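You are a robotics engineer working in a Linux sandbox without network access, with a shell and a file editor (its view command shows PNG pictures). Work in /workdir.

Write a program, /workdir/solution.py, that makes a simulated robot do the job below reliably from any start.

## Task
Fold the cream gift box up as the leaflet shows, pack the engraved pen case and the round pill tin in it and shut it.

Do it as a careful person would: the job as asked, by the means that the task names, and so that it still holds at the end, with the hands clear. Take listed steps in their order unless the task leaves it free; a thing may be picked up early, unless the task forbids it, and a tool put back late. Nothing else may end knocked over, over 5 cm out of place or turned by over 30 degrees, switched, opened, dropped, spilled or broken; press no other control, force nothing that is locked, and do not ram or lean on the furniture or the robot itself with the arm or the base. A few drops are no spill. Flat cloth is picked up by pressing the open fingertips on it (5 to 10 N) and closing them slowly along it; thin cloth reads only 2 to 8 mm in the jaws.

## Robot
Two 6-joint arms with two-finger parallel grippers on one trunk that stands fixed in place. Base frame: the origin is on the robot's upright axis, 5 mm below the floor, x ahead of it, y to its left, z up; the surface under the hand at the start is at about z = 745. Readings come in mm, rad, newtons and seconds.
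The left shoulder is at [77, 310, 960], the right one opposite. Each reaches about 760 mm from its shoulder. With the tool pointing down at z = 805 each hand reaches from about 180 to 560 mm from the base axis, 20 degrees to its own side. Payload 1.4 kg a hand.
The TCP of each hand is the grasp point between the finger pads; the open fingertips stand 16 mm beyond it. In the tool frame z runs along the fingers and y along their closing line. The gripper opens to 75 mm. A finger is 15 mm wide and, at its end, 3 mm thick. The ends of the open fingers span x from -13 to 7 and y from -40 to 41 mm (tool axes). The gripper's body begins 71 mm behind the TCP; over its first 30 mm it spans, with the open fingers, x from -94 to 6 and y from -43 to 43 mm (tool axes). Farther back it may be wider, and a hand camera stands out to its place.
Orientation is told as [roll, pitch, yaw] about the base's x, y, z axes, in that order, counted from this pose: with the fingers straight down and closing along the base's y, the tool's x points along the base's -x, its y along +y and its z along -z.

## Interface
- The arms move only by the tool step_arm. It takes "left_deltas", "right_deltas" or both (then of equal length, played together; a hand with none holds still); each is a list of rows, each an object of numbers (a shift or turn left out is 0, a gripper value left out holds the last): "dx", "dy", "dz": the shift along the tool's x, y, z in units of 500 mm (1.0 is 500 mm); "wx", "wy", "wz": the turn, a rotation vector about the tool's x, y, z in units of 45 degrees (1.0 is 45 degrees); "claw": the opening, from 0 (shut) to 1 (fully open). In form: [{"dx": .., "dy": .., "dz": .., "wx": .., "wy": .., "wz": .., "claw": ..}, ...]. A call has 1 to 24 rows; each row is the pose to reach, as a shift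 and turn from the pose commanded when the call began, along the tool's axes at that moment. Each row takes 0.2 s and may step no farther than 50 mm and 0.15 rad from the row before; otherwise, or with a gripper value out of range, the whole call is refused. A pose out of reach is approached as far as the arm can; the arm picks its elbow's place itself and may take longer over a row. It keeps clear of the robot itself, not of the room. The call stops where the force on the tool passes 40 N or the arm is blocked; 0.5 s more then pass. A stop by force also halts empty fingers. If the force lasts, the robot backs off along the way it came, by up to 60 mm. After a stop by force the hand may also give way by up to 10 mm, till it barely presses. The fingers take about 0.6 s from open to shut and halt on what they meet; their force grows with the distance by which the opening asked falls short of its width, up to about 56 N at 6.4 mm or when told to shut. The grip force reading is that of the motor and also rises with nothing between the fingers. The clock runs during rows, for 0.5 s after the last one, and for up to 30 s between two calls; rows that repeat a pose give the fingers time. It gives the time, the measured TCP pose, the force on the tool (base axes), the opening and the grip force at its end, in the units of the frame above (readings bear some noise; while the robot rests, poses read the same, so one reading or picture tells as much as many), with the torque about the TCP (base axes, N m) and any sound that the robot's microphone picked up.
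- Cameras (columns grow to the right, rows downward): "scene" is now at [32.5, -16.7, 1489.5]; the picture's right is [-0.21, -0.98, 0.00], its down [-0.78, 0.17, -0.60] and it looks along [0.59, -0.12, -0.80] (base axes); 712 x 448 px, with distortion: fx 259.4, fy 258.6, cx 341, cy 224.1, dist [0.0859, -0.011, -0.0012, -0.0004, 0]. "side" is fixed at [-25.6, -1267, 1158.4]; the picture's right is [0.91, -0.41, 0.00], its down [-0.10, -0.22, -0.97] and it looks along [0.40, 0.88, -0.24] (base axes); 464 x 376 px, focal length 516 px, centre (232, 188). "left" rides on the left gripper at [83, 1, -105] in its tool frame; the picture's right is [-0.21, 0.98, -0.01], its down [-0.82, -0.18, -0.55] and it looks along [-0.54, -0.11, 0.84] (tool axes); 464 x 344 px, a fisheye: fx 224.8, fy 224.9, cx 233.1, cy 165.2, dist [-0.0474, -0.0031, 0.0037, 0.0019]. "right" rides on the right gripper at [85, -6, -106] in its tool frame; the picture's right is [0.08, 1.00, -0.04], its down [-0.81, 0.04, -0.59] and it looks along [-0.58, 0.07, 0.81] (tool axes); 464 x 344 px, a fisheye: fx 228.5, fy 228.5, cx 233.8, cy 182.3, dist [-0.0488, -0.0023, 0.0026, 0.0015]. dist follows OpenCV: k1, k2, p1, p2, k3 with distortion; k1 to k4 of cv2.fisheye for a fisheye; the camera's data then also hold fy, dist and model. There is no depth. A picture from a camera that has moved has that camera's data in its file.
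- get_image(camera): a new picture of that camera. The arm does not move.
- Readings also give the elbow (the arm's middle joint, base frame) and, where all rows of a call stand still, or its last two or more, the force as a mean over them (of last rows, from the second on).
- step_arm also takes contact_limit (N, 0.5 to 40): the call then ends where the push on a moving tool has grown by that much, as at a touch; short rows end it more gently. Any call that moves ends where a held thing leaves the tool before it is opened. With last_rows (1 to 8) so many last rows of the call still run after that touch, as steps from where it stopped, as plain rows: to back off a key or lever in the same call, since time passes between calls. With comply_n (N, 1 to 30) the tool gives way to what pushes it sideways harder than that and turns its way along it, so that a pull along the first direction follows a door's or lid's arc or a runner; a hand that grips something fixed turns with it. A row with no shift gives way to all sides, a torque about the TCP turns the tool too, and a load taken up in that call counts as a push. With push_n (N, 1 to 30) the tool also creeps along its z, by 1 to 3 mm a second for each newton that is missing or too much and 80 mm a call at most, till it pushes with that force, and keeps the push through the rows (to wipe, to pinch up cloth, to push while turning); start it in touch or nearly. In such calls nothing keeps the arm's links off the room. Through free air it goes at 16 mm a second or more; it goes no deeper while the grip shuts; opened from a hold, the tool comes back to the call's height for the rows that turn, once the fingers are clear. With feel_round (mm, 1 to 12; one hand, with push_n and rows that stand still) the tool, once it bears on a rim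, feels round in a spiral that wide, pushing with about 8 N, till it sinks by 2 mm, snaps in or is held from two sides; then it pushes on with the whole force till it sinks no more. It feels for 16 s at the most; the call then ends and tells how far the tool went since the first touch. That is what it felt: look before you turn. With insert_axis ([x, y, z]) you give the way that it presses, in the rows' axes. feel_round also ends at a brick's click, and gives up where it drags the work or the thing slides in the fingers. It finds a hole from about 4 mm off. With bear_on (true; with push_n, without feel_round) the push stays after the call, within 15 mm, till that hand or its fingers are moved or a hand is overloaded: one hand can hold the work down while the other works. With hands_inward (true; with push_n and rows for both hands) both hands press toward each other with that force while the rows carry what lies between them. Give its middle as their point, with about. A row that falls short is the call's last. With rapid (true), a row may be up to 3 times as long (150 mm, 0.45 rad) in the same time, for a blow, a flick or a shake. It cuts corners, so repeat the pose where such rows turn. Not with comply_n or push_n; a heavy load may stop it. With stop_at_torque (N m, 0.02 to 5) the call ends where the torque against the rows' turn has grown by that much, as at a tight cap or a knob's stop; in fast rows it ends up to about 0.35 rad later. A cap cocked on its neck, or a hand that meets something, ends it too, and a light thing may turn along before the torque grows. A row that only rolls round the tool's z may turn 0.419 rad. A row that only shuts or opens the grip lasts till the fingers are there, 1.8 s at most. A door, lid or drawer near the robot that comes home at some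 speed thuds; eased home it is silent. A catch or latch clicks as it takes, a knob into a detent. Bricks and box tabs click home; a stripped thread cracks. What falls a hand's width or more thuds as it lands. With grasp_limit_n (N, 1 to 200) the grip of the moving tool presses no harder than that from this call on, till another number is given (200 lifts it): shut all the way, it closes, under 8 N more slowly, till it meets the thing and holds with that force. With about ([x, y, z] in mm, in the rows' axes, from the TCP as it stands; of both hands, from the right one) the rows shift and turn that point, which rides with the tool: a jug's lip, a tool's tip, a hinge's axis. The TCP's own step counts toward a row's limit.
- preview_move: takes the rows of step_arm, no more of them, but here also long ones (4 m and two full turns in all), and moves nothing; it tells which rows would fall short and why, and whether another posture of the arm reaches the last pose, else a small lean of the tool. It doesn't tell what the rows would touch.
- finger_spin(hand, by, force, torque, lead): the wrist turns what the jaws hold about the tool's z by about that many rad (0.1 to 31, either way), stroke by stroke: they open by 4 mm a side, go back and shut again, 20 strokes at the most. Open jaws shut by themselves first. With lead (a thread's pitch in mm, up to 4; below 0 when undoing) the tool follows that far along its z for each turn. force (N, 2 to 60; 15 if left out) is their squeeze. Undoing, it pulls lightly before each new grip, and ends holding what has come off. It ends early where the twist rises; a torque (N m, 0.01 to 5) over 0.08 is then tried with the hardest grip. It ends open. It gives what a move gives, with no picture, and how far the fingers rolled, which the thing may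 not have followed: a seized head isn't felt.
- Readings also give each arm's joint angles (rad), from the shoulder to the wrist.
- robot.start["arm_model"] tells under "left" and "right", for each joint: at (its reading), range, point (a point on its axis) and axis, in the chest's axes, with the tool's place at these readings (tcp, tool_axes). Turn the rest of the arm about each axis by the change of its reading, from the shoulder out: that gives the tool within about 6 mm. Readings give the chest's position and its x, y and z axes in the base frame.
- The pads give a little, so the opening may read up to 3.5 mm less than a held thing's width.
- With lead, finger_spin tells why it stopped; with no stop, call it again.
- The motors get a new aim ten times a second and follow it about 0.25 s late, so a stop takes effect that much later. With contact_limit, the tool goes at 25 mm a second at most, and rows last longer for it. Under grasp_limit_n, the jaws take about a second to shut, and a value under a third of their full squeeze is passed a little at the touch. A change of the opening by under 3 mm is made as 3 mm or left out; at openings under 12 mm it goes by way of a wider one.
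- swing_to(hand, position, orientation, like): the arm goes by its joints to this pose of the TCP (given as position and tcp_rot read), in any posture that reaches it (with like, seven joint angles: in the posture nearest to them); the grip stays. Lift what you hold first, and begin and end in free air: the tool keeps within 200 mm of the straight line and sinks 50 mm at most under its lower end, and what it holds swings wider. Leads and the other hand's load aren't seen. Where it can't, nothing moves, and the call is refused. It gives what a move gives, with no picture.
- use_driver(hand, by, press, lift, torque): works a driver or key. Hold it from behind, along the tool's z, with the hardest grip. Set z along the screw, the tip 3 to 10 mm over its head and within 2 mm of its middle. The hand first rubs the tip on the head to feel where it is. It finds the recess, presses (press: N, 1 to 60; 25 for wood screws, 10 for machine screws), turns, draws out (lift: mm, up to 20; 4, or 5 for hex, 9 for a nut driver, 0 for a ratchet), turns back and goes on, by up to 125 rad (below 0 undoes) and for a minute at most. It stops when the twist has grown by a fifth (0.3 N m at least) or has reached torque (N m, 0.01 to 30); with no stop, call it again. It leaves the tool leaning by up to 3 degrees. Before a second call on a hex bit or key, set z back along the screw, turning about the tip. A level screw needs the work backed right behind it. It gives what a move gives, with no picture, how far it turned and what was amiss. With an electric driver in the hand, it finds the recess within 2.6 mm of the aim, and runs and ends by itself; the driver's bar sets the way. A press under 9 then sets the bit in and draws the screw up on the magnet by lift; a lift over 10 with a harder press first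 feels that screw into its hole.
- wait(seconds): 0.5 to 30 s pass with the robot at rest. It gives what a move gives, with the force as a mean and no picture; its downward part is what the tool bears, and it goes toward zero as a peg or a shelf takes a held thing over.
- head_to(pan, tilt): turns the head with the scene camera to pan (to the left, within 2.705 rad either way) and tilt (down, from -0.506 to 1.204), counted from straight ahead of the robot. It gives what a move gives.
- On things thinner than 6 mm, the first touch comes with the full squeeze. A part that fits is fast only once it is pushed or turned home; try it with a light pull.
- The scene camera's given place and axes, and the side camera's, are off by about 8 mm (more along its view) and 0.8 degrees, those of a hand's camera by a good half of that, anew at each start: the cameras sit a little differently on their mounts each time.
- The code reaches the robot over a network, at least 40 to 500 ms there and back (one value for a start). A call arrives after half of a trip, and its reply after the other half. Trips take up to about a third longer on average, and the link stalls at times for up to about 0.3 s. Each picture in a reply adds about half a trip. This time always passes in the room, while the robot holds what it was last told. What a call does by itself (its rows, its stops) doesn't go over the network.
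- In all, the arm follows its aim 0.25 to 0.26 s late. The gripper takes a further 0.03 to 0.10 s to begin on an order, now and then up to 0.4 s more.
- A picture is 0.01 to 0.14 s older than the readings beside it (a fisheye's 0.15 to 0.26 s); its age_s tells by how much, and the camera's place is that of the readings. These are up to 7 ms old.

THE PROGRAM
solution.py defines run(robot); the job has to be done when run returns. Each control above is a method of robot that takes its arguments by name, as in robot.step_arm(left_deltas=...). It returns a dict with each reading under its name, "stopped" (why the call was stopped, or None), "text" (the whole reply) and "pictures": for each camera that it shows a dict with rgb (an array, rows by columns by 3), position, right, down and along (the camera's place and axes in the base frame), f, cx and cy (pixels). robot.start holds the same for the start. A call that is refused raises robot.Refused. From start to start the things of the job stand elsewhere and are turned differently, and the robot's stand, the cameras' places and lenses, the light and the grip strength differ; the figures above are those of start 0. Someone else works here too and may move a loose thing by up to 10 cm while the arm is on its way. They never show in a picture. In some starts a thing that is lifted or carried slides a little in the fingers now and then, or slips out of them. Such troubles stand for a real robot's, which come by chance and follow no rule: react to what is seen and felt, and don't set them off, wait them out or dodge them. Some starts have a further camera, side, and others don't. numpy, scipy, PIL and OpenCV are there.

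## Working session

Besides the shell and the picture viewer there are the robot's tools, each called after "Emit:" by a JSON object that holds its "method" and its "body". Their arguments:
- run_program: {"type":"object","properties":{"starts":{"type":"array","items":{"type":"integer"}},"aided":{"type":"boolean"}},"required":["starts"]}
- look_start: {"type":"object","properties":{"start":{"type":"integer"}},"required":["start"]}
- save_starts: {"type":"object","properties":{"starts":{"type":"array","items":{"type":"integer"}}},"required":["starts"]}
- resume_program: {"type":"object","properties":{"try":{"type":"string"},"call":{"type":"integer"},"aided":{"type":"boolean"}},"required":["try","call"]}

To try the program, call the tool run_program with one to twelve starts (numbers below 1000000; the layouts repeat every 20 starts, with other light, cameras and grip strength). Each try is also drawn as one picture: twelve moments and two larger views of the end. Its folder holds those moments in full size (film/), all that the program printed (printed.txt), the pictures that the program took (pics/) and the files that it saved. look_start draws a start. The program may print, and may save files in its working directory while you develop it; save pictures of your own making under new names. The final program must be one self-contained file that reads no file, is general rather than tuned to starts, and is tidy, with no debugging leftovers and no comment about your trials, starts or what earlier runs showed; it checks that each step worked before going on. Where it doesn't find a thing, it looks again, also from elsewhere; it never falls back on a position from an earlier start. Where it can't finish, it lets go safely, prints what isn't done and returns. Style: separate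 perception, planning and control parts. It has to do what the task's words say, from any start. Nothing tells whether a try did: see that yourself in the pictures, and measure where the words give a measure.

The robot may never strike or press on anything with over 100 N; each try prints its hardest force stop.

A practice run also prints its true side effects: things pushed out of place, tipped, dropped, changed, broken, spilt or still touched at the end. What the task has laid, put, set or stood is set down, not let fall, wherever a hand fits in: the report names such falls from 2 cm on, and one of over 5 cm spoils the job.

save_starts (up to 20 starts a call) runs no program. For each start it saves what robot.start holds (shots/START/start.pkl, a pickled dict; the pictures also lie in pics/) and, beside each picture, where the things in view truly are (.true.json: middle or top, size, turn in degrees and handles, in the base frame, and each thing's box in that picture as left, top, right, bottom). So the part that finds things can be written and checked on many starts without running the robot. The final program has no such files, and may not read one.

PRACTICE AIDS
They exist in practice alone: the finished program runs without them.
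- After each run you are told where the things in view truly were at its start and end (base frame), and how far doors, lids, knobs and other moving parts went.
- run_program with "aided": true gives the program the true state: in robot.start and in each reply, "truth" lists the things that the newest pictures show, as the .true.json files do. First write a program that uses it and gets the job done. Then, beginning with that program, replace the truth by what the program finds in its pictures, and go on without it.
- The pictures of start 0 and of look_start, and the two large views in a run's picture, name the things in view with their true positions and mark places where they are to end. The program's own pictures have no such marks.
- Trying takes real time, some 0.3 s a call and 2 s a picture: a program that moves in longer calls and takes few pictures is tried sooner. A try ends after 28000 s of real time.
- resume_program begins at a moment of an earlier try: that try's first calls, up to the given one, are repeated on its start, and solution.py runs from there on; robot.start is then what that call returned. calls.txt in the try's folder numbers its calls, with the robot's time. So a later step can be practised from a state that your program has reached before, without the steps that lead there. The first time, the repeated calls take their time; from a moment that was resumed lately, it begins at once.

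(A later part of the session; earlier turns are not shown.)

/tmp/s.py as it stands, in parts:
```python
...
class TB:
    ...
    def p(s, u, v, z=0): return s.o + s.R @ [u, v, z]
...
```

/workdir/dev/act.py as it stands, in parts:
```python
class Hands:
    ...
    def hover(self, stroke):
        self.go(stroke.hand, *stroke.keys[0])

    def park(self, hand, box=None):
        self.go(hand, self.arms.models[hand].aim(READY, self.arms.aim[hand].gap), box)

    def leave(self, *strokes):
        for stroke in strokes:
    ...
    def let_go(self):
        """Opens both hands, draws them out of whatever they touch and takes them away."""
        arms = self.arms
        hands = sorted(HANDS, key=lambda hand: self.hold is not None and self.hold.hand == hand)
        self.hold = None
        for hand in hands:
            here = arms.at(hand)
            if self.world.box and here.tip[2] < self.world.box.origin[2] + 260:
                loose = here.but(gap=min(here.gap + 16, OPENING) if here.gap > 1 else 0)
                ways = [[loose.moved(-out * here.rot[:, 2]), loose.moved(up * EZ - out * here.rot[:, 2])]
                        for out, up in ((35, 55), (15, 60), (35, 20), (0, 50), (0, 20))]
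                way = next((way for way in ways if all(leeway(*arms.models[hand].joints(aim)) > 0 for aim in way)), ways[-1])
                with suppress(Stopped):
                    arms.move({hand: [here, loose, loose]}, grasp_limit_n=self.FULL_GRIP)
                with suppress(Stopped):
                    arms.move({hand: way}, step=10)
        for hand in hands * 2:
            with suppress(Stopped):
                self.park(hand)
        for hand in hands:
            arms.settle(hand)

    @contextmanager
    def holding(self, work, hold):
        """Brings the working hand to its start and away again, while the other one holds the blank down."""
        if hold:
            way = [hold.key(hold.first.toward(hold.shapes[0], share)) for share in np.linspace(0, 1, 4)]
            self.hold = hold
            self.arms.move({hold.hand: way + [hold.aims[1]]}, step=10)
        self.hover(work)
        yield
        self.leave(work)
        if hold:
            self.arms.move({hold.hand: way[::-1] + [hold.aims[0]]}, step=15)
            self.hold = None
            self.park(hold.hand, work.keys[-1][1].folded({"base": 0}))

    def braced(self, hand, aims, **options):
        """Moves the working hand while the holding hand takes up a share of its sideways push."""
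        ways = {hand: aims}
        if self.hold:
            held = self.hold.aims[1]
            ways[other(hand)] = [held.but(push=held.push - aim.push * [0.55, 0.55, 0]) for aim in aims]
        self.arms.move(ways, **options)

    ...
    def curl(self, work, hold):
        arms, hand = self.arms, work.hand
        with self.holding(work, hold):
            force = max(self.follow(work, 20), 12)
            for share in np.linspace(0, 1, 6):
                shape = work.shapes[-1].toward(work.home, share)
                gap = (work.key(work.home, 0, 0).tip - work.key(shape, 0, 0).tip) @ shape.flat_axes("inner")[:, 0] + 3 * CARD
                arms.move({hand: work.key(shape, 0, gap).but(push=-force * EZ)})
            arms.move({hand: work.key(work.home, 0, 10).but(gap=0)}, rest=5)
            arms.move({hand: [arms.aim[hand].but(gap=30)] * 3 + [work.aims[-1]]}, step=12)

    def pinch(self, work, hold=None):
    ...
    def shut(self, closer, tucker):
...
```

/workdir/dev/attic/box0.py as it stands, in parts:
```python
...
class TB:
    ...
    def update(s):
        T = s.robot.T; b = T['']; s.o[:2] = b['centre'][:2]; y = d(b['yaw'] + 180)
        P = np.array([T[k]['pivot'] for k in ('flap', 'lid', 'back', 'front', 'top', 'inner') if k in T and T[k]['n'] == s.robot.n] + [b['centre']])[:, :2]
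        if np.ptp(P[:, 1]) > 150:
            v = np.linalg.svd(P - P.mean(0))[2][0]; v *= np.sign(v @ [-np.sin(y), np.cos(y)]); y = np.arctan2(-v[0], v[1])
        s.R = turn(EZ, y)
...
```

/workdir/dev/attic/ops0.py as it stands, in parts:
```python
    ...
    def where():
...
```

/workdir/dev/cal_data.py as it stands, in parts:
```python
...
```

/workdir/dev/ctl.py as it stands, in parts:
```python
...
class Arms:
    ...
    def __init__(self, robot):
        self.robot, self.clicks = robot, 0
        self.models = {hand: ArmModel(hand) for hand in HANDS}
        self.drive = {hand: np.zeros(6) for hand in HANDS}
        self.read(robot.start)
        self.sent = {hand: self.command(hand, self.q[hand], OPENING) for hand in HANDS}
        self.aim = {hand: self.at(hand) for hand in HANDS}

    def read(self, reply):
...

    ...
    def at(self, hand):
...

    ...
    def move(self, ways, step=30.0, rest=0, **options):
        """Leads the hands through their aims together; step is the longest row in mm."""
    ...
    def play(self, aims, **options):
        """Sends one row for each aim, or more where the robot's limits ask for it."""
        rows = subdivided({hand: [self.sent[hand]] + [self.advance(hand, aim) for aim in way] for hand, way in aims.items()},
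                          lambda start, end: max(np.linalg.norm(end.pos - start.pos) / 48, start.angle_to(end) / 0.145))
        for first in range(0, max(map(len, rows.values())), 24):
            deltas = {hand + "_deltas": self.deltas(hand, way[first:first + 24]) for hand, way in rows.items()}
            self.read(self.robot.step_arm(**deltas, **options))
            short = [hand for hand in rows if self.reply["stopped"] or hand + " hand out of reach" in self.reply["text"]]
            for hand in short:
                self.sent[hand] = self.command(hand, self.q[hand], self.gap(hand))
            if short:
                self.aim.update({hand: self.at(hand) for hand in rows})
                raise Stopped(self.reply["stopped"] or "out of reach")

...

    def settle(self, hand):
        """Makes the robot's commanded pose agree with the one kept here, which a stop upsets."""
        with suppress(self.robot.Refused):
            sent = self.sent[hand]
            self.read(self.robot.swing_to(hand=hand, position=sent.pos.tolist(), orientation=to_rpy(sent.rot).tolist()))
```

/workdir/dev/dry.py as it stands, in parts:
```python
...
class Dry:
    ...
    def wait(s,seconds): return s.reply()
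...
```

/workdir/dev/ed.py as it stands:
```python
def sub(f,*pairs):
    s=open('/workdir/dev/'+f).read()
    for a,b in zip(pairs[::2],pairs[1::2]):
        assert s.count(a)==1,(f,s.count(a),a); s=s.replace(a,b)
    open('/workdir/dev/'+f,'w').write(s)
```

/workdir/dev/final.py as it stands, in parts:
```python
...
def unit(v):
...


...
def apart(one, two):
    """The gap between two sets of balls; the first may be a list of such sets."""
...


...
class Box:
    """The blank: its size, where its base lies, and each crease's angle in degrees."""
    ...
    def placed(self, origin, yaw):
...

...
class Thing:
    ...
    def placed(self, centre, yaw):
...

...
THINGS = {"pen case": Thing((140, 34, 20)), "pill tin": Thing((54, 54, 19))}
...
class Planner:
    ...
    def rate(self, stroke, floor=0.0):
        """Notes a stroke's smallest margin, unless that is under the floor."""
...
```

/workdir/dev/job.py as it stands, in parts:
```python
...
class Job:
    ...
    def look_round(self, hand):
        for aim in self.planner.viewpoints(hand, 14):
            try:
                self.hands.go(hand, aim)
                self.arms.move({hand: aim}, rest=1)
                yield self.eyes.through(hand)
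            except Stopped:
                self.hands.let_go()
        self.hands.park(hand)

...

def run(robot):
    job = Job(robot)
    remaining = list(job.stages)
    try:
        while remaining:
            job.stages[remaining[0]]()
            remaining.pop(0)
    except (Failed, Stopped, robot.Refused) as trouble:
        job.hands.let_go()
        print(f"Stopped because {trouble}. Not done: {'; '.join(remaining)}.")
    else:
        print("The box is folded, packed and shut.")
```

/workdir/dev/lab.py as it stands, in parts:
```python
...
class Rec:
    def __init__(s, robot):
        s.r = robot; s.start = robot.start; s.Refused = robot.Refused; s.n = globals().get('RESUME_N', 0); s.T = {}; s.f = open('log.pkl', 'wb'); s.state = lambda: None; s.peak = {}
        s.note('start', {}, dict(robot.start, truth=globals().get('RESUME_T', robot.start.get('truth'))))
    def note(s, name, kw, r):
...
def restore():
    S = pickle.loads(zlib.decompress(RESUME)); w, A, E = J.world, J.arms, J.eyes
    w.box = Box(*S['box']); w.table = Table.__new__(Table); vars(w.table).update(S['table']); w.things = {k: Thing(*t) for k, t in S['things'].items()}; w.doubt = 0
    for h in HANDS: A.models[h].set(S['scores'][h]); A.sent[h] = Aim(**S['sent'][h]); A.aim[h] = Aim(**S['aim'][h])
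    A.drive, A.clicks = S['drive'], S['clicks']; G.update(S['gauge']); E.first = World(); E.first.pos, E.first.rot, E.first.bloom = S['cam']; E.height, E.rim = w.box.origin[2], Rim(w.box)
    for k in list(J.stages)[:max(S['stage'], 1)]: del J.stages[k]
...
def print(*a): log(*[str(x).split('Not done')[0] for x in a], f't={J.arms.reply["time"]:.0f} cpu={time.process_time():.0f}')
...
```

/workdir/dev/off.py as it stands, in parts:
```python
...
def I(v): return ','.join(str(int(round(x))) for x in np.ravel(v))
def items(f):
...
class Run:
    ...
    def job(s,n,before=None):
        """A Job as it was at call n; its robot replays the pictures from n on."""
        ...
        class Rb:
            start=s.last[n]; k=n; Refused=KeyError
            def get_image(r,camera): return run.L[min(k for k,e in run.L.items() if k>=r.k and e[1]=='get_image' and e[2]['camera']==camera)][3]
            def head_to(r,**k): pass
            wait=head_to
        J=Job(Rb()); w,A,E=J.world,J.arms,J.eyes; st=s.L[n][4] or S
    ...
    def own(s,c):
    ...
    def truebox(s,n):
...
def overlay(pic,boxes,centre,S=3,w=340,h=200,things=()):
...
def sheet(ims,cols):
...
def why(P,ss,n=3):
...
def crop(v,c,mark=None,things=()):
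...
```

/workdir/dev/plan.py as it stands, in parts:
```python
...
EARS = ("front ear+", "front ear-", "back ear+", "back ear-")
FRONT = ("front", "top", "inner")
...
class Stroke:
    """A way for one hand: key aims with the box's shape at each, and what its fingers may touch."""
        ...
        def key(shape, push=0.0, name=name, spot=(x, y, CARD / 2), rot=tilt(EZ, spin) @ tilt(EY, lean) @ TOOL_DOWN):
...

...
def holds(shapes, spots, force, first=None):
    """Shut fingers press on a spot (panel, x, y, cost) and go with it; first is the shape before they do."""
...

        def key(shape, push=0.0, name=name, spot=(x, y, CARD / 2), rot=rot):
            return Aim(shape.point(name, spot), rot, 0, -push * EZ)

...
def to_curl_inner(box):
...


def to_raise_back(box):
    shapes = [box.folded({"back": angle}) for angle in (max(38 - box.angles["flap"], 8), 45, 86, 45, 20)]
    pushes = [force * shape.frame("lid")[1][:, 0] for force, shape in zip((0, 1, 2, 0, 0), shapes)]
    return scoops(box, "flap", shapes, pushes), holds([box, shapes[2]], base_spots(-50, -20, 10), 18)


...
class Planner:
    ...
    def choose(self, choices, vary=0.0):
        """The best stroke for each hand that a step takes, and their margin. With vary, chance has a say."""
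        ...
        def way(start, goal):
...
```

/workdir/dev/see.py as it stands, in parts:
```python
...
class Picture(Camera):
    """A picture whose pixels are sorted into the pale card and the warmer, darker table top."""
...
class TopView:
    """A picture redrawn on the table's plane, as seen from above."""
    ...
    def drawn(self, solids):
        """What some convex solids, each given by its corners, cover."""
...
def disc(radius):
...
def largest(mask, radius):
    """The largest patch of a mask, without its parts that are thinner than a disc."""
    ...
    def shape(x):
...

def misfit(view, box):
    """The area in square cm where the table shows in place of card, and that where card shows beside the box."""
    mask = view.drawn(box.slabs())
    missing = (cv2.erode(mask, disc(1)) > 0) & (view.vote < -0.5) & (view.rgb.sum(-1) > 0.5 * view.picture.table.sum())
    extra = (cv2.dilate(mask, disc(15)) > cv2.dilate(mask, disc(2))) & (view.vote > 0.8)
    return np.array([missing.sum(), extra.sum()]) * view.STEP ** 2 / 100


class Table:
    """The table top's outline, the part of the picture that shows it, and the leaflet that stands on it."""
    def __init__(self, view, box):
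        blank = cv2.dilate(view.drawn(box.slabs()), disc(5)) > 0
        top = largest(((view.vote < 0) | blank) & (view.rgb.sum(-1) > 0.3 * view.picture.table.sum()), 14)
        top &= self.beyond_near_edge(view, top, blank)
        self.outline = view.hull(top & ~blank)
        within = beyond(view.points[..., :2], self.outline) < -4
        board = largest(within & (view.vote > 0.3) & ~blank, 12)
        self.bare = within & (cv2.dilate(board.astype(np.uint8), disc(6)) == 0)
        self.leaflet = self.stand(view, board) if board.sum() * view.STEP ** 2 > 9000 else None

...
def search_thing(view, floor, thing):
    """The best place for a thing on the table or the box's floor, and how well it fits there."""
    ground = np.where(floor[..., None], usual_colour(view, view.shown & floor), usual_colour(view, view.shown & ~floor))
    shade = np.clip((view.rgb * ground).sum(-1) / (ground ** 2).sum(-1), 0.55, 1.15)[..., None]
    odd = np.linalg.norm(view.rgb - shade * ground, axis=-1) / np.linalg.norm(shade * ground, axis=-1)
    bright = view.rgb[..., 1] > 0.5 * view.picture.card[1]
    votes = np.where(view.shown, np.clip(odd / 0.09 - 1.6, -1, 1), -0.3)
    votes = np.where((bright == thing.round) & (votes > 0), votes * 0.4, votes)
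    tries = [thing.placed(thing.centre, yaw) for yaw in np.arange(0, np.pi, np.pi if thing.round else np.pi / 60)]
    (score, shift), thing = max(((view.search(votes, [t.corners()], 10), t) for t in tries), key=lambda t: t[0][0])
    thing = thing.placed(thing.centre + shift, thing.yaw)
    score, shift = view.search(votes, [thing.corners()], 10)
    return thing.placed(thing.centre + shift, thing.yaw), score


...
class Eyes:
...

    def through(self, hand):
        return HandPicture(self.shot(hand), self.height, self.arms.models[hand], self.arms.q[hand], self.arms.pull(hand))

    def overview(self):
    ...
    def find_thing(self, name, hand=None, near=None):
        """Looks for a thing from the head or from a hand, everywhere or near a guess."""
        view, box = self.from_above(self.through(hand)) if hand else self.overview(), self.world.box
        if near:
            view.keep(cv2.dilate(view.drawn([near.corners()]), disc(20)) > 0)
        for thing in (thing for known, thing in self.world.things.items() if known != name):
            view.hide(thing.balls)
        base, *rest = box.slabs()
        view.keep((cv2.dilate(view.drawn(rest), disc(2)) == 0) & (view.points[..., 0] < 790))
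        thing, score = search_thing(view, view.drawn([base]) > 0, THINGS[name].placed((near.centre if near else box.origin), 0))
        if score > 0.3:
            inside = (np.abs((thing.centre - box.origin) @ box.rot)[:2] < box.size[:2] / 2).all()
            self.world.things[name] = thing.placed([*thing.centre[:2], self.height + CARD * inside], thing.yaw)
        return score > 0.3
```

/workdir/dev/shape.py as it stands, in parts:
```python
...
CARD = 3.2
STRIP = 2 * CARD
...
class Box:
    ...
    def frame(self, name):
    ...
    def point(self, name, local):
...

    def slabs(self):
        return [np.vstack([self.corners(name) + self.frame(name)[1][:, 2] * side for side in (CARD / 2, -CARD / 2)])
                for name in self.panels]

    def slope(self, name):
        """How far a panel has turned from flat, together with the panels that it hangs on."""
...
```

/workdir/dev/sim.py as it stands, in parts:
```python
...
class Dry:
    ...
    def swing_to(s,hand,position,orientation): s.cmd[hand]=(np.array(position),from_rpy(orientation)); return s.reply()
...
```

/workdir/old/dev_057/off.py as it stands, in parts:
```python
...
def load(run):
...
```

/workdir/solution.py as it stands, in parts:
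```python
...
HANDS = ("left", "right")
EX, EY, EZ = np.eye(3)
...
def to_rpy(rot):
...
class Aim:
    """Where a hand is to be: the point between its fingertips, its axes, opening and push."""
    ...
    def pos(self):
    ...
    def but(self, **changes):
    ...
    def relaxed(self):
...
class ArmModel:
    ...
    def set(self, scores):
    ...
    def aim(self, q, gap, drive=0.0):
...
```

View /tmp/a.png

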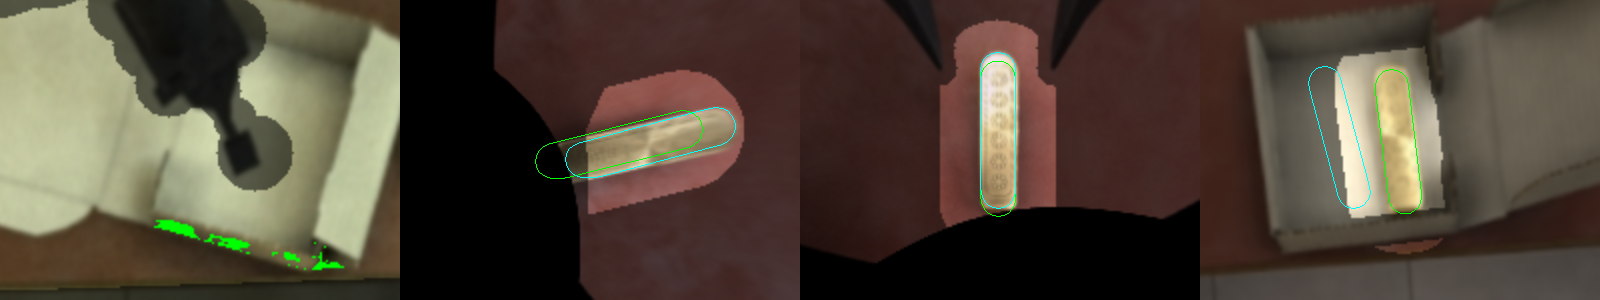

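```bash
cd /workdir/dev && python - <<'E'
from ed import sub
sub('see.py','''    mask = view.drawn(box.slabs())
    missing = (cv2.erode(mask, disc(1)) > 0) &''','''    mask, shaded = view.drawn(box.slabs()), view.drawn(box.slabs(box.overhanging(view.picture.pos)))
    missing = (cv2.erode(mask - shaded, disc(1)) > 0) &''',
'''    votes = np.where(view.shown, np.clip(odd / 0.09 - 1.6, -1, 1), -0.3)''',
'''    votes = np.where(view.shown, np.clip(odd / np.where(floor, 0.035, 0.08) - 1.6, -1, 1), -0.3)''',
'''    def through(self, hand):
''','''    def through(self, hand):
        self.arms.pause()
''',
'''        if score > 0.3:
''','''        found = score > (0.27 if near else 0.4)
        if found:
''','return score > 0.3','return found')
sub('shape.py','''    def slabs(self):''','''    def overhanging(self, eye):
        """The panels whose face toward the eye is upright or looks down, and so takes on the table's colour."""
        frames = {name: self.frame(name) for name in self.panels}
        return [name for name, (origin, axes) in frames.items() if axes[2, 2] * np.sign((eye - origin) @ axes[:, 2]) < 0.35]

    def slabs(self, names=None):''','''                for name in self.panels]

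    def slope''','''                for name in (self.panels if names is None else names)]

    def slope''')
sub('job.py','''                self.arms.move({hand: aim}, rest=1)
''','')
sub('ctl.py','''        self.robot, self.clicks = robot, 0''','''        self.robot, self.clicks, self.upset = robot, 0, set(HANDS)''',
'''            if short:
''','''            if short:
                self.upset.update(short)
''','''    def settle(self, hand):
        """Makes the robot's commanded pose agree with the one kept here, which a stop upsets."""
        with suppress(self.robot.Refused):
            sent = self.sent[hand]
            self.read(self.robot.swing_to(hand=hand, position=sent.pos.tolist(), orientation=to_rpy(sent.rot).tolist()))''',
'''    def pause(self):
        self.read(self.robot.wait(seconds=0.5))

    def settle(self, hand):
        """Makes the robot's commanded pose agree with the one kept here, which a stop upsets."""
        if hand in self.upset:
            with suppress(self.robot.Refused):
                sent = self.sent[hand]
                self.read(self.robot.swing_to(hand=hand, position=sent.pos.tolist(), orientation=to_rpy(sent.rot).tolist()))
                self.upset.remove(hand)''')
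sub('act.py','''self.arms.aim[hand].gap), box)
''','''self.arms.aim[hand].gap), box)
        self.arms.settle(hand)
''','''        for hand in hands:
            arms.settle(hand)
''','',
'''                arms.move({hand: work.key(shape, 0, gap).but(push=-force * EZ)})
            arms.move({hand: work.key(work.home, 0, 10).but(gap=0)}, rest=5)
            arms.move({hand: [arms.aim[hand].but(gap=30)] * 3 + [work.aims[-1]]}, step=12)
''','''                with suppress(Stopped):
                    arms.move({hand: work.key(shape, 0, gap).but(push=-force * EZ)})
            for squeeze in (self.FULL_GRIP, self.FULL_GRIP, 12, 5):
                with suppress(Stopped):
                    arms.move({hand: work.key(work.home, 0, 10).but(gap=0)}, rest=5, grasp_limit_n=squeeze)
                if arms.clicks > 1:
                    break
            else:
                self.press_tabs(work, hold)
            arms.move({hand: [arms.aim[hand].but(gap=30)] * 3 + [work.aims[-1]]}, step=12, grasp_limit_n=self.FULL_GRIP)

    def press_tabs(self, work, hold):
        """The holding hand presses on the front wall's top until the tabs click, while the other keeps the wall shut."""
        arms, hand = self.arms, hold.hand
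        for press in self.planner.choose(to_press_tabs(work))[0][1:]:
            self.hold = None
            arms.move({hand: [arms.aim[hand].relaxed(), hold.aims[0]]}, step=15)
            self.hover(press)
            for force in (0, 8, 14, 19, 24, 28):
                if arms.clicks < 2:
                    arms.move({hand: press.key(work.home, force)}, step=8, rest=2)
            arms.move({hand: [press.key(work.home), press.aims[0]]}, step=10)
            self.park(hand, work.home)
''','''        if hold:
            self.arms.move({hold.hand: way[::-1]''','''        if self.hold:
            self.arms.move({hold.hand: way[::-1]''')
sub('plan.py','''def to_raise_back(box):''','''def to_press_tabs(curl):
    presses = list(holds([curl.home], [("top", STRIP / 2, y, abs(y) / 20) for y in (35, -35, 60, -60)], 28))
    for press in presses:
        press.cost += 8 * abs(press.aims[0].rot[:, 0] @ curl.home.rot[:, 0])
        press.touch = (*FRONT, *EARS)
    return [Stroke(curl.hand, curl.keys[-2:-1], curl.touch)], presses


def to_raise_back(box):''',
'''            return Aim(shape.point(name, spot), rot, 0, -push * EZ)''','''            return Aim(shape.point(name, spot) + EZ * CARD / 2, rot, 0, -push * EZ)''',
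'spot=(x, y, CARD / 2), rot=rot)','spot=(x, y, 0), rot=rot)')
s=open('lab.py').read()
s=s.replace("def run(robot):\n","def run(robot):\n    if 'RESUMES' in globals(): globals().update(zip(('RESUME', 'RESUME_T', 'RESUME_N'), min(RESUMES, key=lambda r: np.abs(np.array(r[0]) - np.r_[robot.start['chest position'], robot.start['time'] / 20]).sum())[1:]))\n")
open('lab.py','w').write(s)
E
cat > res <<'E'
#!/bin/bash
# res run:start:n … : builds solution.py for resume_program at these calls (TWEAK=file adds a file)
cd /workdir/dev; bash mk; python - "$@" <<'P'
exec(open('/workdir/dev/off.py').read()); o=[]
for a in sys.argv[1:]:
    r,n=a.rsplit(':',1); R=Run(r); n=int(n); assert n in R.S, sorted(R.S)
    o.append(([*R.last[n]['chest position'],R.last[n]['time']/20],zlib.compress(pickle.dumps(R.S[n])),list(R.T[n].values()),n))
open('/tmp/resume.py','w').write(f'\nRESUMES={o!r}\n')
P
bash mk lab.py /tmp/resume.py $TWEAK
E
bash mk; python tth.py 060:2 060:5 058:7 060:17 | cut -c1-200; python /tmp/v.py | tail -1
python - <<'E'
exec(open('/workdir/dev/off.py').read())
for r,n in (('060:2',389),('060:17',375),('060:5',371)):
    R=Run(r); J=R.job(n); s,m=J.planner.choose(to_curl_inner(J.world.box)); p,m2=J.planner.choose(to_press_tabs(s[0])); print(m,m2,p and p[1].cost, R.L[n][1], [k for k in R.L[n][3]])
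E
```

```text
060:2 | 83:9,-2 78:-3,2 | 82:8,-2 78:-2,2 | 82:8,-3 78:-2,3 | 83:9,-2 77:-3,2 | 82:9,-3 78:-3,1 | 82:8,-2 76:-2,2 | 82:9,-3 77:-3,3
060:5 | 87:7,0 77:-3,1 | 87:7,-2 75:-4,-1 | 86:8,0 76:-3,-1 | 87:8,-1 74:-3,0 | 87:6,-1 75:-3,0 | 87:6,-1 75:-3,0 | 76:7,-2 74:-2,-1 | 84:7,-1 72:-3,-1
058:7 | 73:4,-1 57:-1,0 | 73:4,0 55:-2,1 | 73:3,-2 57:0,-1 | 73:4,0 56:0,1 | 73:4,-1 57:-1,0
060:17 | 85:3,-7 58:1,-1 | 84:3,-7 58:3,-1 | 79:1,-5 58:1,-1 | 78:2,-5 59:2,-3 | 82:1,-6 61:3,-2 | 82:2,-7 57:2,-3
22.670129997099796 -1 [] get_image ['stopped', 'text', 'taken', 'truth', 'pictures']
13.40326154379747 -1 [] get_image ['stopped', 'text', 'taken', 'truth', 'pictures']
17.574438522891654 -1 [] get_image ['stopped', 'text', 'taken', 'truth', 'pictures']Traceback (most recent call last):
  File "/tmp/v.py", line 15, in <module>
    J.eyes.find_thing('pen case','right' if n!=644 else None,t); ims.append(crop(V,t.centre,None,[t,SC[0]])); print(n,SC[1],J.arms.at('right').tip)
    ~~~~~~~~~~~~~~~~~^^^^^^^^^^^^^^^^^^^^^^^^^^^^^^^^^^^^^^^^^^
  File "<string>", line 911, in find_thing
  File "<string>", line 839, in through
  File "<string>", line 1618, in pause
  File "<string>", line 1539, in read
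TypeError: 'NoneType' object is not subscriptable
```

```bash
cd /workdir/dev && python - <<'E'
from ed import sub
sub('off.py','wait=head_to','def wait(r,**k): return r.start')
sub('lab.py',"    if 'RESUMES' in globals(): globals()","    global START; START = robot.wait(seconds=.5) if 'RESUMES' in globals() else robot.start\n    if 'RESUMES' in globals(): globals()","robot.start['chest position'], robot.start['time']","START['chest position'], START['time']",
"s.start = robot.start;","s.start = START;","globals().get('RESUME_N', 0)","globals().get('RESUME_N', -1) + 1","dict(robot.start, truth=globals().get('RESUME_T', robot.start.get('truth')))","dict(START, truth=globals().get('RESUME_T', START.get('truth')))",
"A.drive, A.clicks =","A.upset = set(); A.drive, A.clicks =")
E
python /tmp/v.py | tail -1
python - <<'E'
exec(open('/workdir/dev/off.py').read())
for r,n in (('060:2',389),('060:17',375)):
    R=Run(r); J=R.job(n); P=J.planner; s,m=P.choose(to_curl_inner(J.world.box)); w,p=to_press_tabs(s[0]); why(P,w); ok=[x for x in p if x.hand!=w[0].hand and P.rate(x)]
    print(len(ok),sorted([(round(apart(w[0].balls,x.balls)),round(x.cost),round(x.margin)) for x in ok])[::-1][:8])
E
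```

```text
644 0.5019916 [ 409.  -413.4 1123.8]
left 24 0.0 reach,furn,things,box:   188,61,169,24
23 [(-1, 22, 7), (-9, 25, 11), (-12, 24, 25), (-13, 8, 10), (-14, 25, 20), (-14, 24, 25), (-18, 24, 25), (-20, 22, 25)]
right 13 0.0 reach,furn,things,box:   163,90,81,13
28 [(3, 25, 3), (-4, 23, 25), (-4, 7, 2), (-10, 11, 8), (-12, 23, 25), (-14, 25, 25), (-16, 7, 18), (-18, 18, 25)]
```

```bash
cd /workdir/dev && bash res 060:2:389 060:17:369 060:5:620
```

```text
(no output)
```

Emit:
{"method": "resume_program", "body": {"try": "060_start5", "call": 620, "aided": true}}

```text
start 5: the program ran to its end; ended at 1652 s after 43 calls; force stops 0; side effects: none; picture: runs/061_start5/film.png
truly, at the start (base frame, mm): cream gift box middle [483.0, 115.0, 744.0], turned -178.0 degrees; engraved pen case middle [570.0, -352.0, 753.0], turned -76.0 degrees; cream gift box inside top [483.0, 113.0, 746.0], turned -178.0 degrees; round pill tin middle [433.0, 456.0, 753.0], turned 110.0 degrees; cream gift box right back ear middle [364.0, -2.0, 744.0], turned to 0.0 degrees (shut 90.0, open 0.0); cream gift box right lid wing middle [377.0, -114.0, 744.0], turned to 0.0 degrees (shut 90.0, open 0.0); cream gift box right side middle [361.0, 112.0, 744.0], turned to 0.0 degrees (shut 90.0, open 0.0); cream gift box right front ear middle [358.0, 225.0, 744.0], turned to -0.0 degrees (shut 90.0, open 0.0); cream gift box back wall middle [486.0, 1.0, 744.0], turned to -0.0 degrees (shut 90.0, open 0.0); cream gift box lid middle [489.0, -108.0, 744.0], turned to 0.0 degrees (shut 90.0, open 0.0); cream gift box front wall middle [480.0, 229.0, 744.0], turned to -0.0 degrees (shut 90.0, open 0.0); cream gift box wall top middle [479.0, 258.0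, 744.0], turned to -0.0 degrees (shut 90.0, open 0.0); cream gift box lid flap middle [492.0, -212.0, 744.0], turned to 0.0 degrees (shut 90.0, open 0.0); cream gift box inner wall middle [478.0, 287.0, 744.0], turned to -0.0 degrees (shut 90.0, open 0.0); cream gift box left lid wing middle [600.0, -108.0, 744.0], turned to 0.0 degrees (shut 90.0, open 0.0); cream gift box left back ear middle [608.0, 5.0, 744.0], turned to 0.0 degrees (shut 90.0, open 0.0)
truly, at the end (base frame, mm): cream gift box middle [377.0, 51.0, 744.0], turned -173.0 degrees; engraved pen case middle [379.0, 11.0, 756.0], turned 7.0 degrees; cream gift box inside top [378.0, 49.0, 746.0], turned -173.0 degrees; round pill tin middle [369.0, 85.0, 756.0], turned 87.0 degrees; cream gift box lid flap middle [411.0, -229.0, 869.0], turned to 55.4 degrees (shut 90.0, open 0.0); cream gift box right lid wing middle [312.0, -158.0, 827.0], turned to 92.8 degrees (shut 90.0, open 0.0); cream gift box lid middle [402.0, -154.0, 808.0], turned to -0.3 degrees (shut 90.0, open 0.0); cream gift box left lid wing middle [489.0, -137.0, 827.0], turned to 98.8 degrees (shut 90.0, open 0.0); cream gift box wall top middle [367.0, 135.0, 797.0], turned to 76.0 degrees (shut 90.0, open 0.0); cream gift box left front ear middle [434.0, 143.0, 771.0], turned to 89.7 degrees (shut 90.0, open 0.0)
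truly, parts that move: cream gift box right back ear turns from 90 (shut) to 0 (open) degrees: 0 at the start, -11.5 to 156.7 on the way, 89.3 at the end; cream gift box right lid wing turns from 90 (shut) to 0 (open) degrees: 0 at the start, 0 to 163.6 on the way, 92.8 at the end; cream gift box right side turns from 90 (shut) to 0 (open) degrees: 0 at the start, 0 to 140 on the way, 88.5 at the end; cream gift box right front ear turns from 90 (shut) to 0 (open) degrees: -0 at the start, -11.5 to 156.6 on the way, 89.9 at the end; cream gift box back wall turns from 90 (shut) to 0 (open) degrees: -0 at the start, -0.7 to 78.1 on the way, 28.6 at the end; cream gift box lid turns from 90 (shut) to 0 (open) degrees: 0 at the start, -2.2 to 13 on the way, -0.3 at the end; cream gift box front wall turns from 90 (shut) to 0 (open) degrees: -0 at the start, -0.9 to 91.2 on the way, 89.6 at the end; cream gift box wall top turns from 90 (shut) to 0 (open) degrees: -0 at the start, -1.2 to 90.9 on the way, 76 at the end
```

Emit:
{"method": "resume_program", "body": {"try": "060_start2", "call": 389, "aided": true}}

```text
start 2: the program ran to its end; ended at 1791 s after 299 calls; force stops 0; side effects: none; picture: runs/062_start2/film.png
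truly, at the start (base frame, mm): cream gift box middle [381.0, 112.0, 740.0], turned -168.0 degrees; engraved pen case middle [459.0, -290.0, 749.0], turned 173.0 degrees; cream gift box inside top [381.0, 110.0, 742.0], turned -168.0 degrees; round pill tin middle [393.0, 386.0, 748.0], turned 4.0 degrees; cream gift box wall top middle [354.0, 241.0, 740.0], turned to -0.0 degrees (shut 90.0, open 0.0); cream gift box front wall middle [360.0, 215.0, 740.0], turned to -0.0 degrees (shut 90.0, open 0.0); cream gift box inner wall middle [349.0, 267.0, 740.0], turned to 0.0 degrees (shut 90.0, open 0.0); cream gift box left front ear middle [478.0, 242.0, 740.0], turned to -0.0 degrees (shut 90.0, open 0.0); cream gift box right front ear middle [240.0, 193.0, 740.0], turned to -0.0 degrees (shut 90.0, open 0.0); cream gift box left side middle [500.0, 136.0, 740.0], turned to 0.0 degrees (shut 90.0, open 0.0); cream gift box right side middle [262.0, 88.0, 740.0], turned to 0.0 degrees (shut 90.0, open 0.0); cream gift box back wall middle [402.0, 9.0, 740.0], turned to -0.0 degrees (shut 90.0, open 0.0); cream gift box left back ear middle [521.0, 34.0, 740.0], turned to 0.0 degrees (shut 90.0, open 0.0); cream gift box right back ear middle [283.0, -15.0, 740.0], turned to 0.0 degrees (shut 90.0, open 0.0); cream gift box lid flap middle [441.0, -182.0, 740.0], turned to 0.0 degrees (shut 90.0, open 0.0); cream gift box lid middle [422.0, -89.0, 740.0], turned to 0.0 degrees (shut 90.0, open 0.0)
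truly, at the end (base frame, mm): cream gift box middle [355.0, 130.0, 740.0], turned 172.0 degrees; engraved pen case middle [459.0, -290.0, 749.0], turned 173.0 degrees; cream gift box inside top [355.0, 128.0, 742.0], turned 172.0 degrees; round pill tin middle [393.0, 386.0, 748.0], turned 4.0 degrees; cream gift box wall top middle [366.0, 207.0, 787.0], turned to 80.5 degrees (shut 90.0, open 0.0); cream gift box front wall middle [367.0, 211.0, 764.0], turned to 89.5 degrees (shut 90.0, open 0.0); cream gift box inner wall middle [366.0, 204.0, 765.0], turned to 98.5 degrees (shut 90.0, open 0.0); cream gift box right front ear middle [298.0, 217.0, 764.0], turned to 89.6 degrees (shut 90.0, open 0.0); cream gift box left front ear middle [435.0, 197.0, 764.0], turned to 89.6 degrees (shut 90.0, open 0.0); cream gift box lid flap middle [311.0, -167.0, 740.0], turned to 0.0 degrees (shut 90.0, open 0.0)
truly, parts that move: cream gift box wall top turns from 90 (shut) to 0 (open) degrees: -0 at the start, -1.8 to 97.1 on the way, 80.5 at the end; cream gift box front wall turns from 90 (shut) to 0 (open) degrees: -0 at the start, -0.9 to 91.2 on the way, 89.5 at the end; cream gift box inner wall turns from 90 (shut) to 0 (open) degrees: 0 at the start, 0 to 99.9 on the way, 98.5 at the end; cream gift box left front ear turns from 90 (shut) to 0 (open) degrees: -0 at the start, -7.2 to 156.4 on the way, 89.6 at the end; cream gift box right front ear turns from 90 (shut) to 0 (open) degrees: -0 at the start, -5.4 to 157.2 on the way, 89.6 at the end; cream gift box left side turns from 90 (shut) to 0 (open) degrees: 0 at the start, 0 to 137.9 on the way, 88.7 at the end; cream gift box right side turns from 90 (shut) to 0 (open) degrees: 0 at the start, 0 to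 137.1 on the way, 88.7 at the end; cream gift box back wall turns from 90 (shut) to 0 (open) degrees: -0 at the start, -0.5 to 0.9 on the way, -0 at the end
```

```bash
cd /workdir/dev && bash out 2
```

```text
== 061_start5
shut r25/25 see case [7 -0] <pen case>550,-355> see case/r [3 -28] see case [6 -1] -> #635
<pen case>389,13> see case/r [8 -1] see case [-2 -0] -> #648
see tin [-3 1] <pill tin>381,80> see tin/l [-1 -1] see tin NO see tin [296 594] -> #663
Stopped because the pill tin is out of reach t=1651 cpu=54
== 062_start2
curl_inner l24/23 (heard: click, click #417) STOP#417(stopped in row 1 (left hand): the held thing ) -> front=90 top=80^97 inner=98~111 s+=89 s-=89 #425
lift:w+ r25 -> w+=0 #444
lift:w+ r25 -> w+=0 #463
lift:w+ r25 -> w+=0 #482
lift:w+ r25 -> w+=0 #506
lift:w+ r25 -> w+=0 #528
lift:w+ r25 -> w+=0 #547
lift:w+ r25 -> w+=0 #571
lift:w+ r25 -> w+=0 #596
lift:w+ r25 -> w+=0 #620
lift:w+ r25 -> w+=0 #642
lift:w+ r25 -> w+=0 #666
lift:w+ r25 -> w+=0 at 351,133,-8 #688
Stopped because the wing+ stays flat t=1790 cpu=15
```

```bash
cd /workdir/dev && python tr.py 062:2 427 443 r w+ lid back box | cut -c1-110; python tr.py 060:5 416 429 r w+ lid back box | cut -c1-110; cat > /tmp/v.py <<'E'
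exec(open('/workdir/dev/off.py').read())
R=Run('061:5'); _s=search_thing; ims=[]
def search_thing(v,*a):
    global V,SC; V=v; r=_s(v,*a); SC=r; return r
for near in (1,0):
    n=661; J=R.job(n,648); T=R.T[n]['pill tin']; t=THINGS['pill tin'].placed([*R.own(T['centre'])[:2],J.eyes.height],0)
    J.eyes.find_thing('pill tin',None,near and t); ims.append(crop(V,SC[0].centre,None,[t,SC[0]])); print(n,SC[1])
R=Run('062:2'); J=R.job(425); v=J.eyes.overview(); ims.append(overlay(v.picture,[R.truebox(425),J.world.box],J.world.box.point('lid',[40,0,0]),2,200,150))
sheet(ims,3)
E
python /tmp/v.py
```

```text
427 0,0,0 b0,0,0/0 | 142,-177,77 e27,40,46 f-1,-2,-18 g46 
429 0,0,0 b0,0,0/0 | 122,-172,7 e7,46,6 f-1,-5,-15 g46 
430 0,0,0 b0,0,0/0 | 121,-173,4 e5,45,2 f-1,-5,-16 g46 
431 0,0,0 b0,0,0/0 | 120,-174,5 e5,44,2 f-1,-5,-15 g46 
432 0,0,0 b0,0,0/0 | 116,-174,6 e6,43,3 f-1,-5,-16 g37 
433 0,0,0 b0,0,0/0 | 113,-176,-3 e2,41,-6 f1,-3,-30 g37 
434 0,0,0 b0,0,0/0 | 113,-176,-2 e2,41,-5 f-1,-4,-28 g37 
435 2,0,0 b0,0,0/0 | 114,-176,-2 e3,42,-5 f-3,-5,-25 g31 
436 0,0,0 b0,0,0/0 | 113,-176,0 e3,42,-6 f-6,-7,-23 g26 
437 0,0,0 b0,0,0/0 | 111,-176,3 e1,42,-6 f-10,-10,-18 g23 
438 0,0,0 b0,0,0/0 | 106,-175,5 e-1,42,-9 f-22,-16,-9 g20 
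439 0,0,0 b0,0,0/0 | 110,-177,5 e1,41,-5 f-10,-11,-10 g20 
440 0,0,0 b-3,2,0/0 | 135,-176,40 e22,42,29 f0,-4,-13 g45 
441 0,0,0 b-3,2,0/0 | 146,-188,101 e28,29,47 f3,-1,-19 g56 
442 0,0,0 b-3,2,0/0 | 60,-461,270 e91,45,-96 f3,2,-26 g56 
443 0,0,0 b-3,2,0/0 | -26,-539,325 e5,-33,-40 f-5,5,-23 g56 
417 0,0,0 b0,1,0/0 | 114,-231,1 e-1,3,0 f0,0,-10 g51 
418 0,0,0 b0,1,0/0 | 115,-230,1 e-1,5,-1 f-1,-1,-9 g51 
419 1,0,0 b0,1,0/0 | 112,-229,1 e2,5,-1 f-1,-1,-8 g43 
420 0,0,0 b0,1,0/0 | 110,-234,-2 e-1,1,-4 f0,0,-26 g43 
421 1,0,0 b0,1,0/0 | 110,-231,-2 e-1,3,-4 f-1,-1,-25 g43 
422 1,0,0 b0,1,0/0 | 110,-233,-2 e-1,1,-4 f-1,-1,-25 g42 
423 12,0,0 b0,1,0/0 | 110,-231,1 e0,3,-5 f-3,-2,-22 g42 
424 25,0,0 b0,1,0/0 | 109,-232,6 e0,3,-4 f-6,-3,-19 g41 
425 40,0,0 b0,1,0/0 | 106,-231,11 e-1,4,-4 f-12,-5,-16 g40 
426 24,0,0 b0,1,0/0 | 112,-228,8 e3,6,-3 f-4,-3,-11 g40 
427 16,0,0 b-1,1,0/0 | 117,-229,11 e4,5,-1 f-3,-2,2 g50 
428 16,0,0 b-1,1,0/0 | 118,-237,54 e0,-3,-1 f1,1,-1 g61 
429 16,0,0 b-1,1,0/0 | 71,-430,311 e55,52,-68 f0,0,0 g61 
661 0.25938466
661 0.4784063
```

View /tmp/a.png

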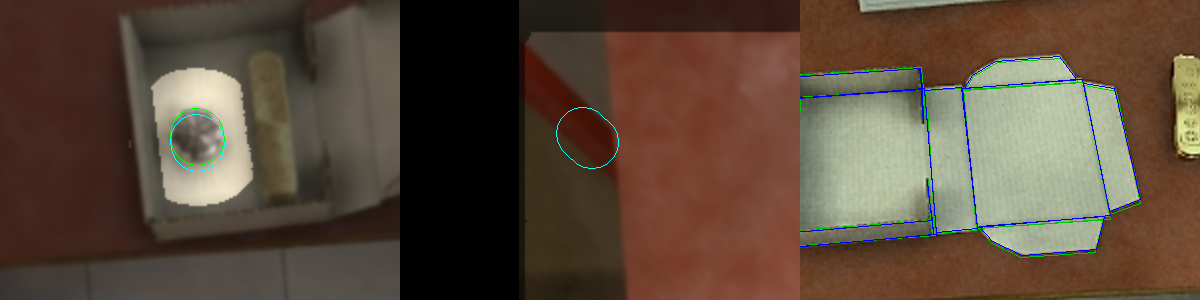

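```bash
cd /workdir/dev && python - <<'E'
from ed import sub
sub('ctl.py','self.robot, self.clicks, self.upset = robot, 0, set(HANDS)','self.robot, self.clicks = robot, 0',
'                self.upset.update(short)\n','',
'short = [hand for hand in rows if','short = [hand for hand in HANDS if',
'self.aim.update({hand: self.at(hand) for hand in rows})','self.aim.update({hand: self.at(hand) for hand in short})',
'''        if hand in self.upset:
            with suppress(self.robot.Refused):
                sent = self.sent[hand]
                self.read(self.robot.swing_to(hand=hand, position=sent.pos.tolist(), orientation=to_rpy(sent.rot).tolist()))
                self.upset.remove(hand)''','''        with suppress(self.robot.Refused):
            sent = self.sent[hand]
            self.read(self.robot.swing_to(hand=hand, position=sent.pos.tolist(), orientation=to_rpy(sent.rot).tolist()))''')
sub('ctl.py','self.aim.update({hand: self.at(hand) for hand in short})','self.aim.update({hand: self.at(hand) for hand in {*short, *rows}})')
sub('lab.py','A.upset = set(); ','')
sub('see.py','''    shade = np.clip((view.rgb * ground).sum(-1) / (ground ** 2).sum(-1), 0.55, 1.15)[..., None]
    odd = np.linalg.norm(view.rgb - shade * ground, axis=-1) / np.linalg.norm(shade * ground, axis=-1)
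    bright = view.rgb[..., 1] > 0.5 * view.picture.card[1]
''','''    odd, bright = unlike(view.rgb, ground, 0.55, 1.15), view.rgb[..., 1] > np.where(floor, 0.7, 0.55) * view.picture.card[1]
''','votes * 0.4, votes)','votes * 0.6, votes)',
'''def misfit(''','''def unlike(rgb, colour, darkest, brightest):
    """How far pixels are from all shades of a colour."""
    shade = np.clip((rgb * colour).sum(-1) / (colour ** 2).sum(-1), darkest, brightest)[..., None] * colour
    return np.linalg.norm(rgb - shade, axis=-1) / np.linalg.norm(shade, axis=-1)


def misfit(''',
'''largest(((view.vote < 0) | blank) & (view.rgb.sum(-1) > 0.3 * view.picture.table.sum()), 14)''','''largest((view.vote < 0) & (unlike(view.rgb, view.picture.table, 0.6, 1.6) < 0.15) | blank, 14)''',
'''        if found:
''','''        sight = unit(thing.centre - view.picture.pos)
        if hand and near and sight[2] > -0.8:
            vague = unit(sight * [1, 1, 0])
            thing = thing.placed(thing.centre + vague * (vague @ (near.centre - thing.centre)), thing.yaw)
        if found:
''')
E
bash mk; cat > /tmp/v2.py <<'E'
exec(open('/workdir/dev/off.py').read())
LAY=pickle.load(open('/workdir/dev/layouts2.pkl','rb')); ims=[]
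for n in range(20):
    l=LAY[n]; b=Box(l['size'],l['origin'],l['yaw']); v=TopView(Picture(pickle.load(open(f'/workdir/shots/{n}/start.pkl','rb'))['pictures']['scene'],b.origin[2]),b.origin[2]); t=Table(v,b)
    im=np.clip(v.rgb,0,255).astype(np.uint8).copy(); cv2.polylines(im,[((t.outline-v.CORNER)/2)[:,::-1].astype(np.int32)],True,(0,255,0),3); ims.append(cv2.resize(im[::-1,::-1,::-1],None,fx=.42,fy=.42,interpolation=cv2.INTER_AREA))
sheet(ims,5)
E
python /tmp/v.py; python /tmp/v2.py
```

```text
661 0.26966512
661 0.4784063
```

View /tmp/a.png

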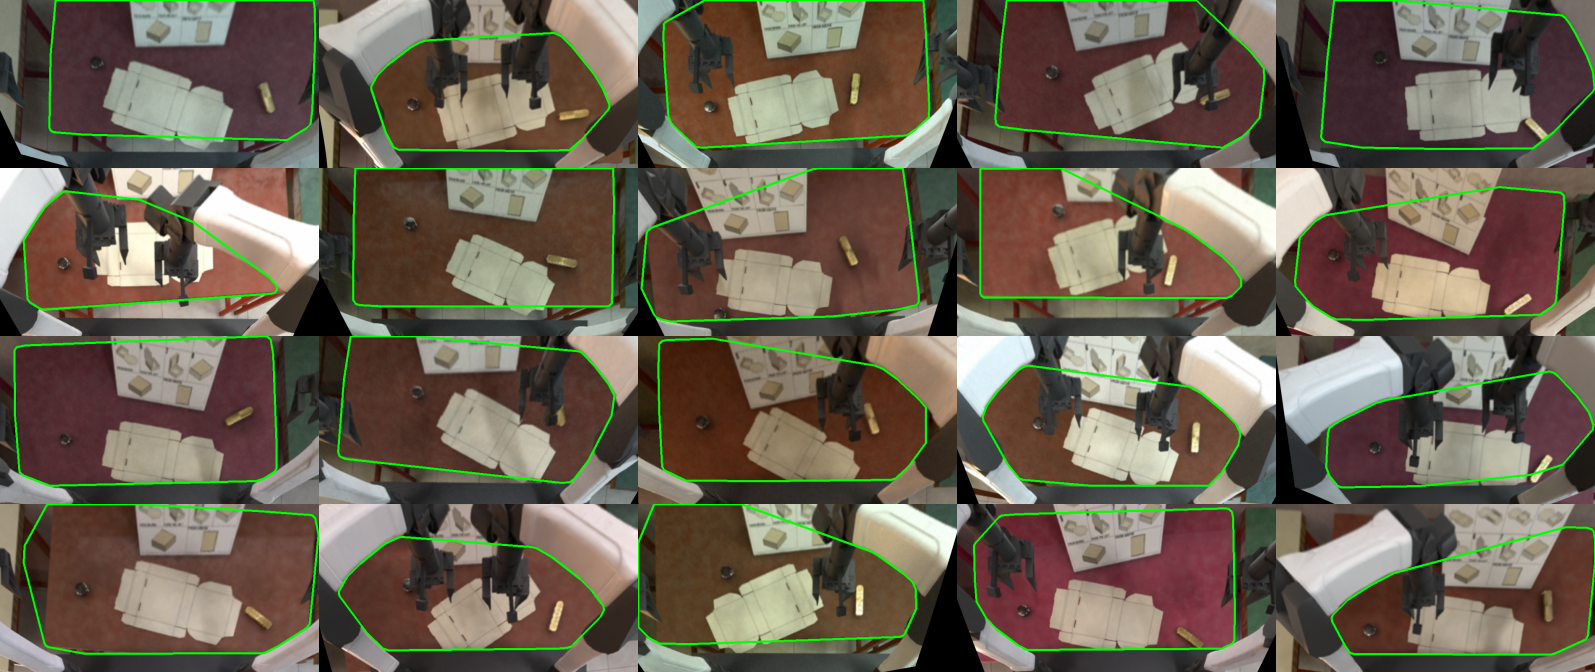

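```bash
cd /workdir/dev && python - <<'E'
from ed import sub
sub('see.py','''    odd, bright = unlike(view.rgb, ground, 0.55, 1.15), view.rgb[..., 1] > np.where(floor, 0.7, 0.55) * view.picture.card[1]
''','''    on_card = unlike(view.rgb, ground, 0.9, 1.15) / 0.08 if thing.round else unlike(view.rgb, ground, 0.55, 1.15) / 0.035
    odd = np.where(floor, on_card, unlike(view.rgb, ground, 0.55, 1.15) / 0.08)
    bright = view.rgb[..., 1] > np.where(floor, 0.7, 0.55) * view.picture.card[1]
''','np.clip(odd / np.where(floor, 0.035, 0.08) - 1.6','np.clip(odd - 1.6')
E
bash mk; python /tmp/v.py; python - <<'E'
exec(open('/workdir/dev/off.py').read())
for r in ('060:2','060:5','059:7','060:17'):
    R=Run(r); J=R.job(min(R.S)); n=min(k for k,e in R.L.items() if e[1]=='get_image'); b=J.world.box; t=Table(TopView(Picture(R.L[n][3]['pictures']['scene'],b.origin[2]),b.origin[2]),b)
    print(r,I(t.outline.min(0)),I(t.outline.max(0)),'was',I(J.world.table.outline.min(0)),I(J.world.table.outline.max(0)))
E
bash mk lab.py
```

```text
661 0.6572117
661 0.645324
060:2 196,-632 898,644 was 194,-672 898,624
060:5 222,-636 898,674 was 224,-622 898,758
059:7 166,-582 898,744 was 180,-586 898,738
060:17 230,-564 898,758 was 236,-578 898,758
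```

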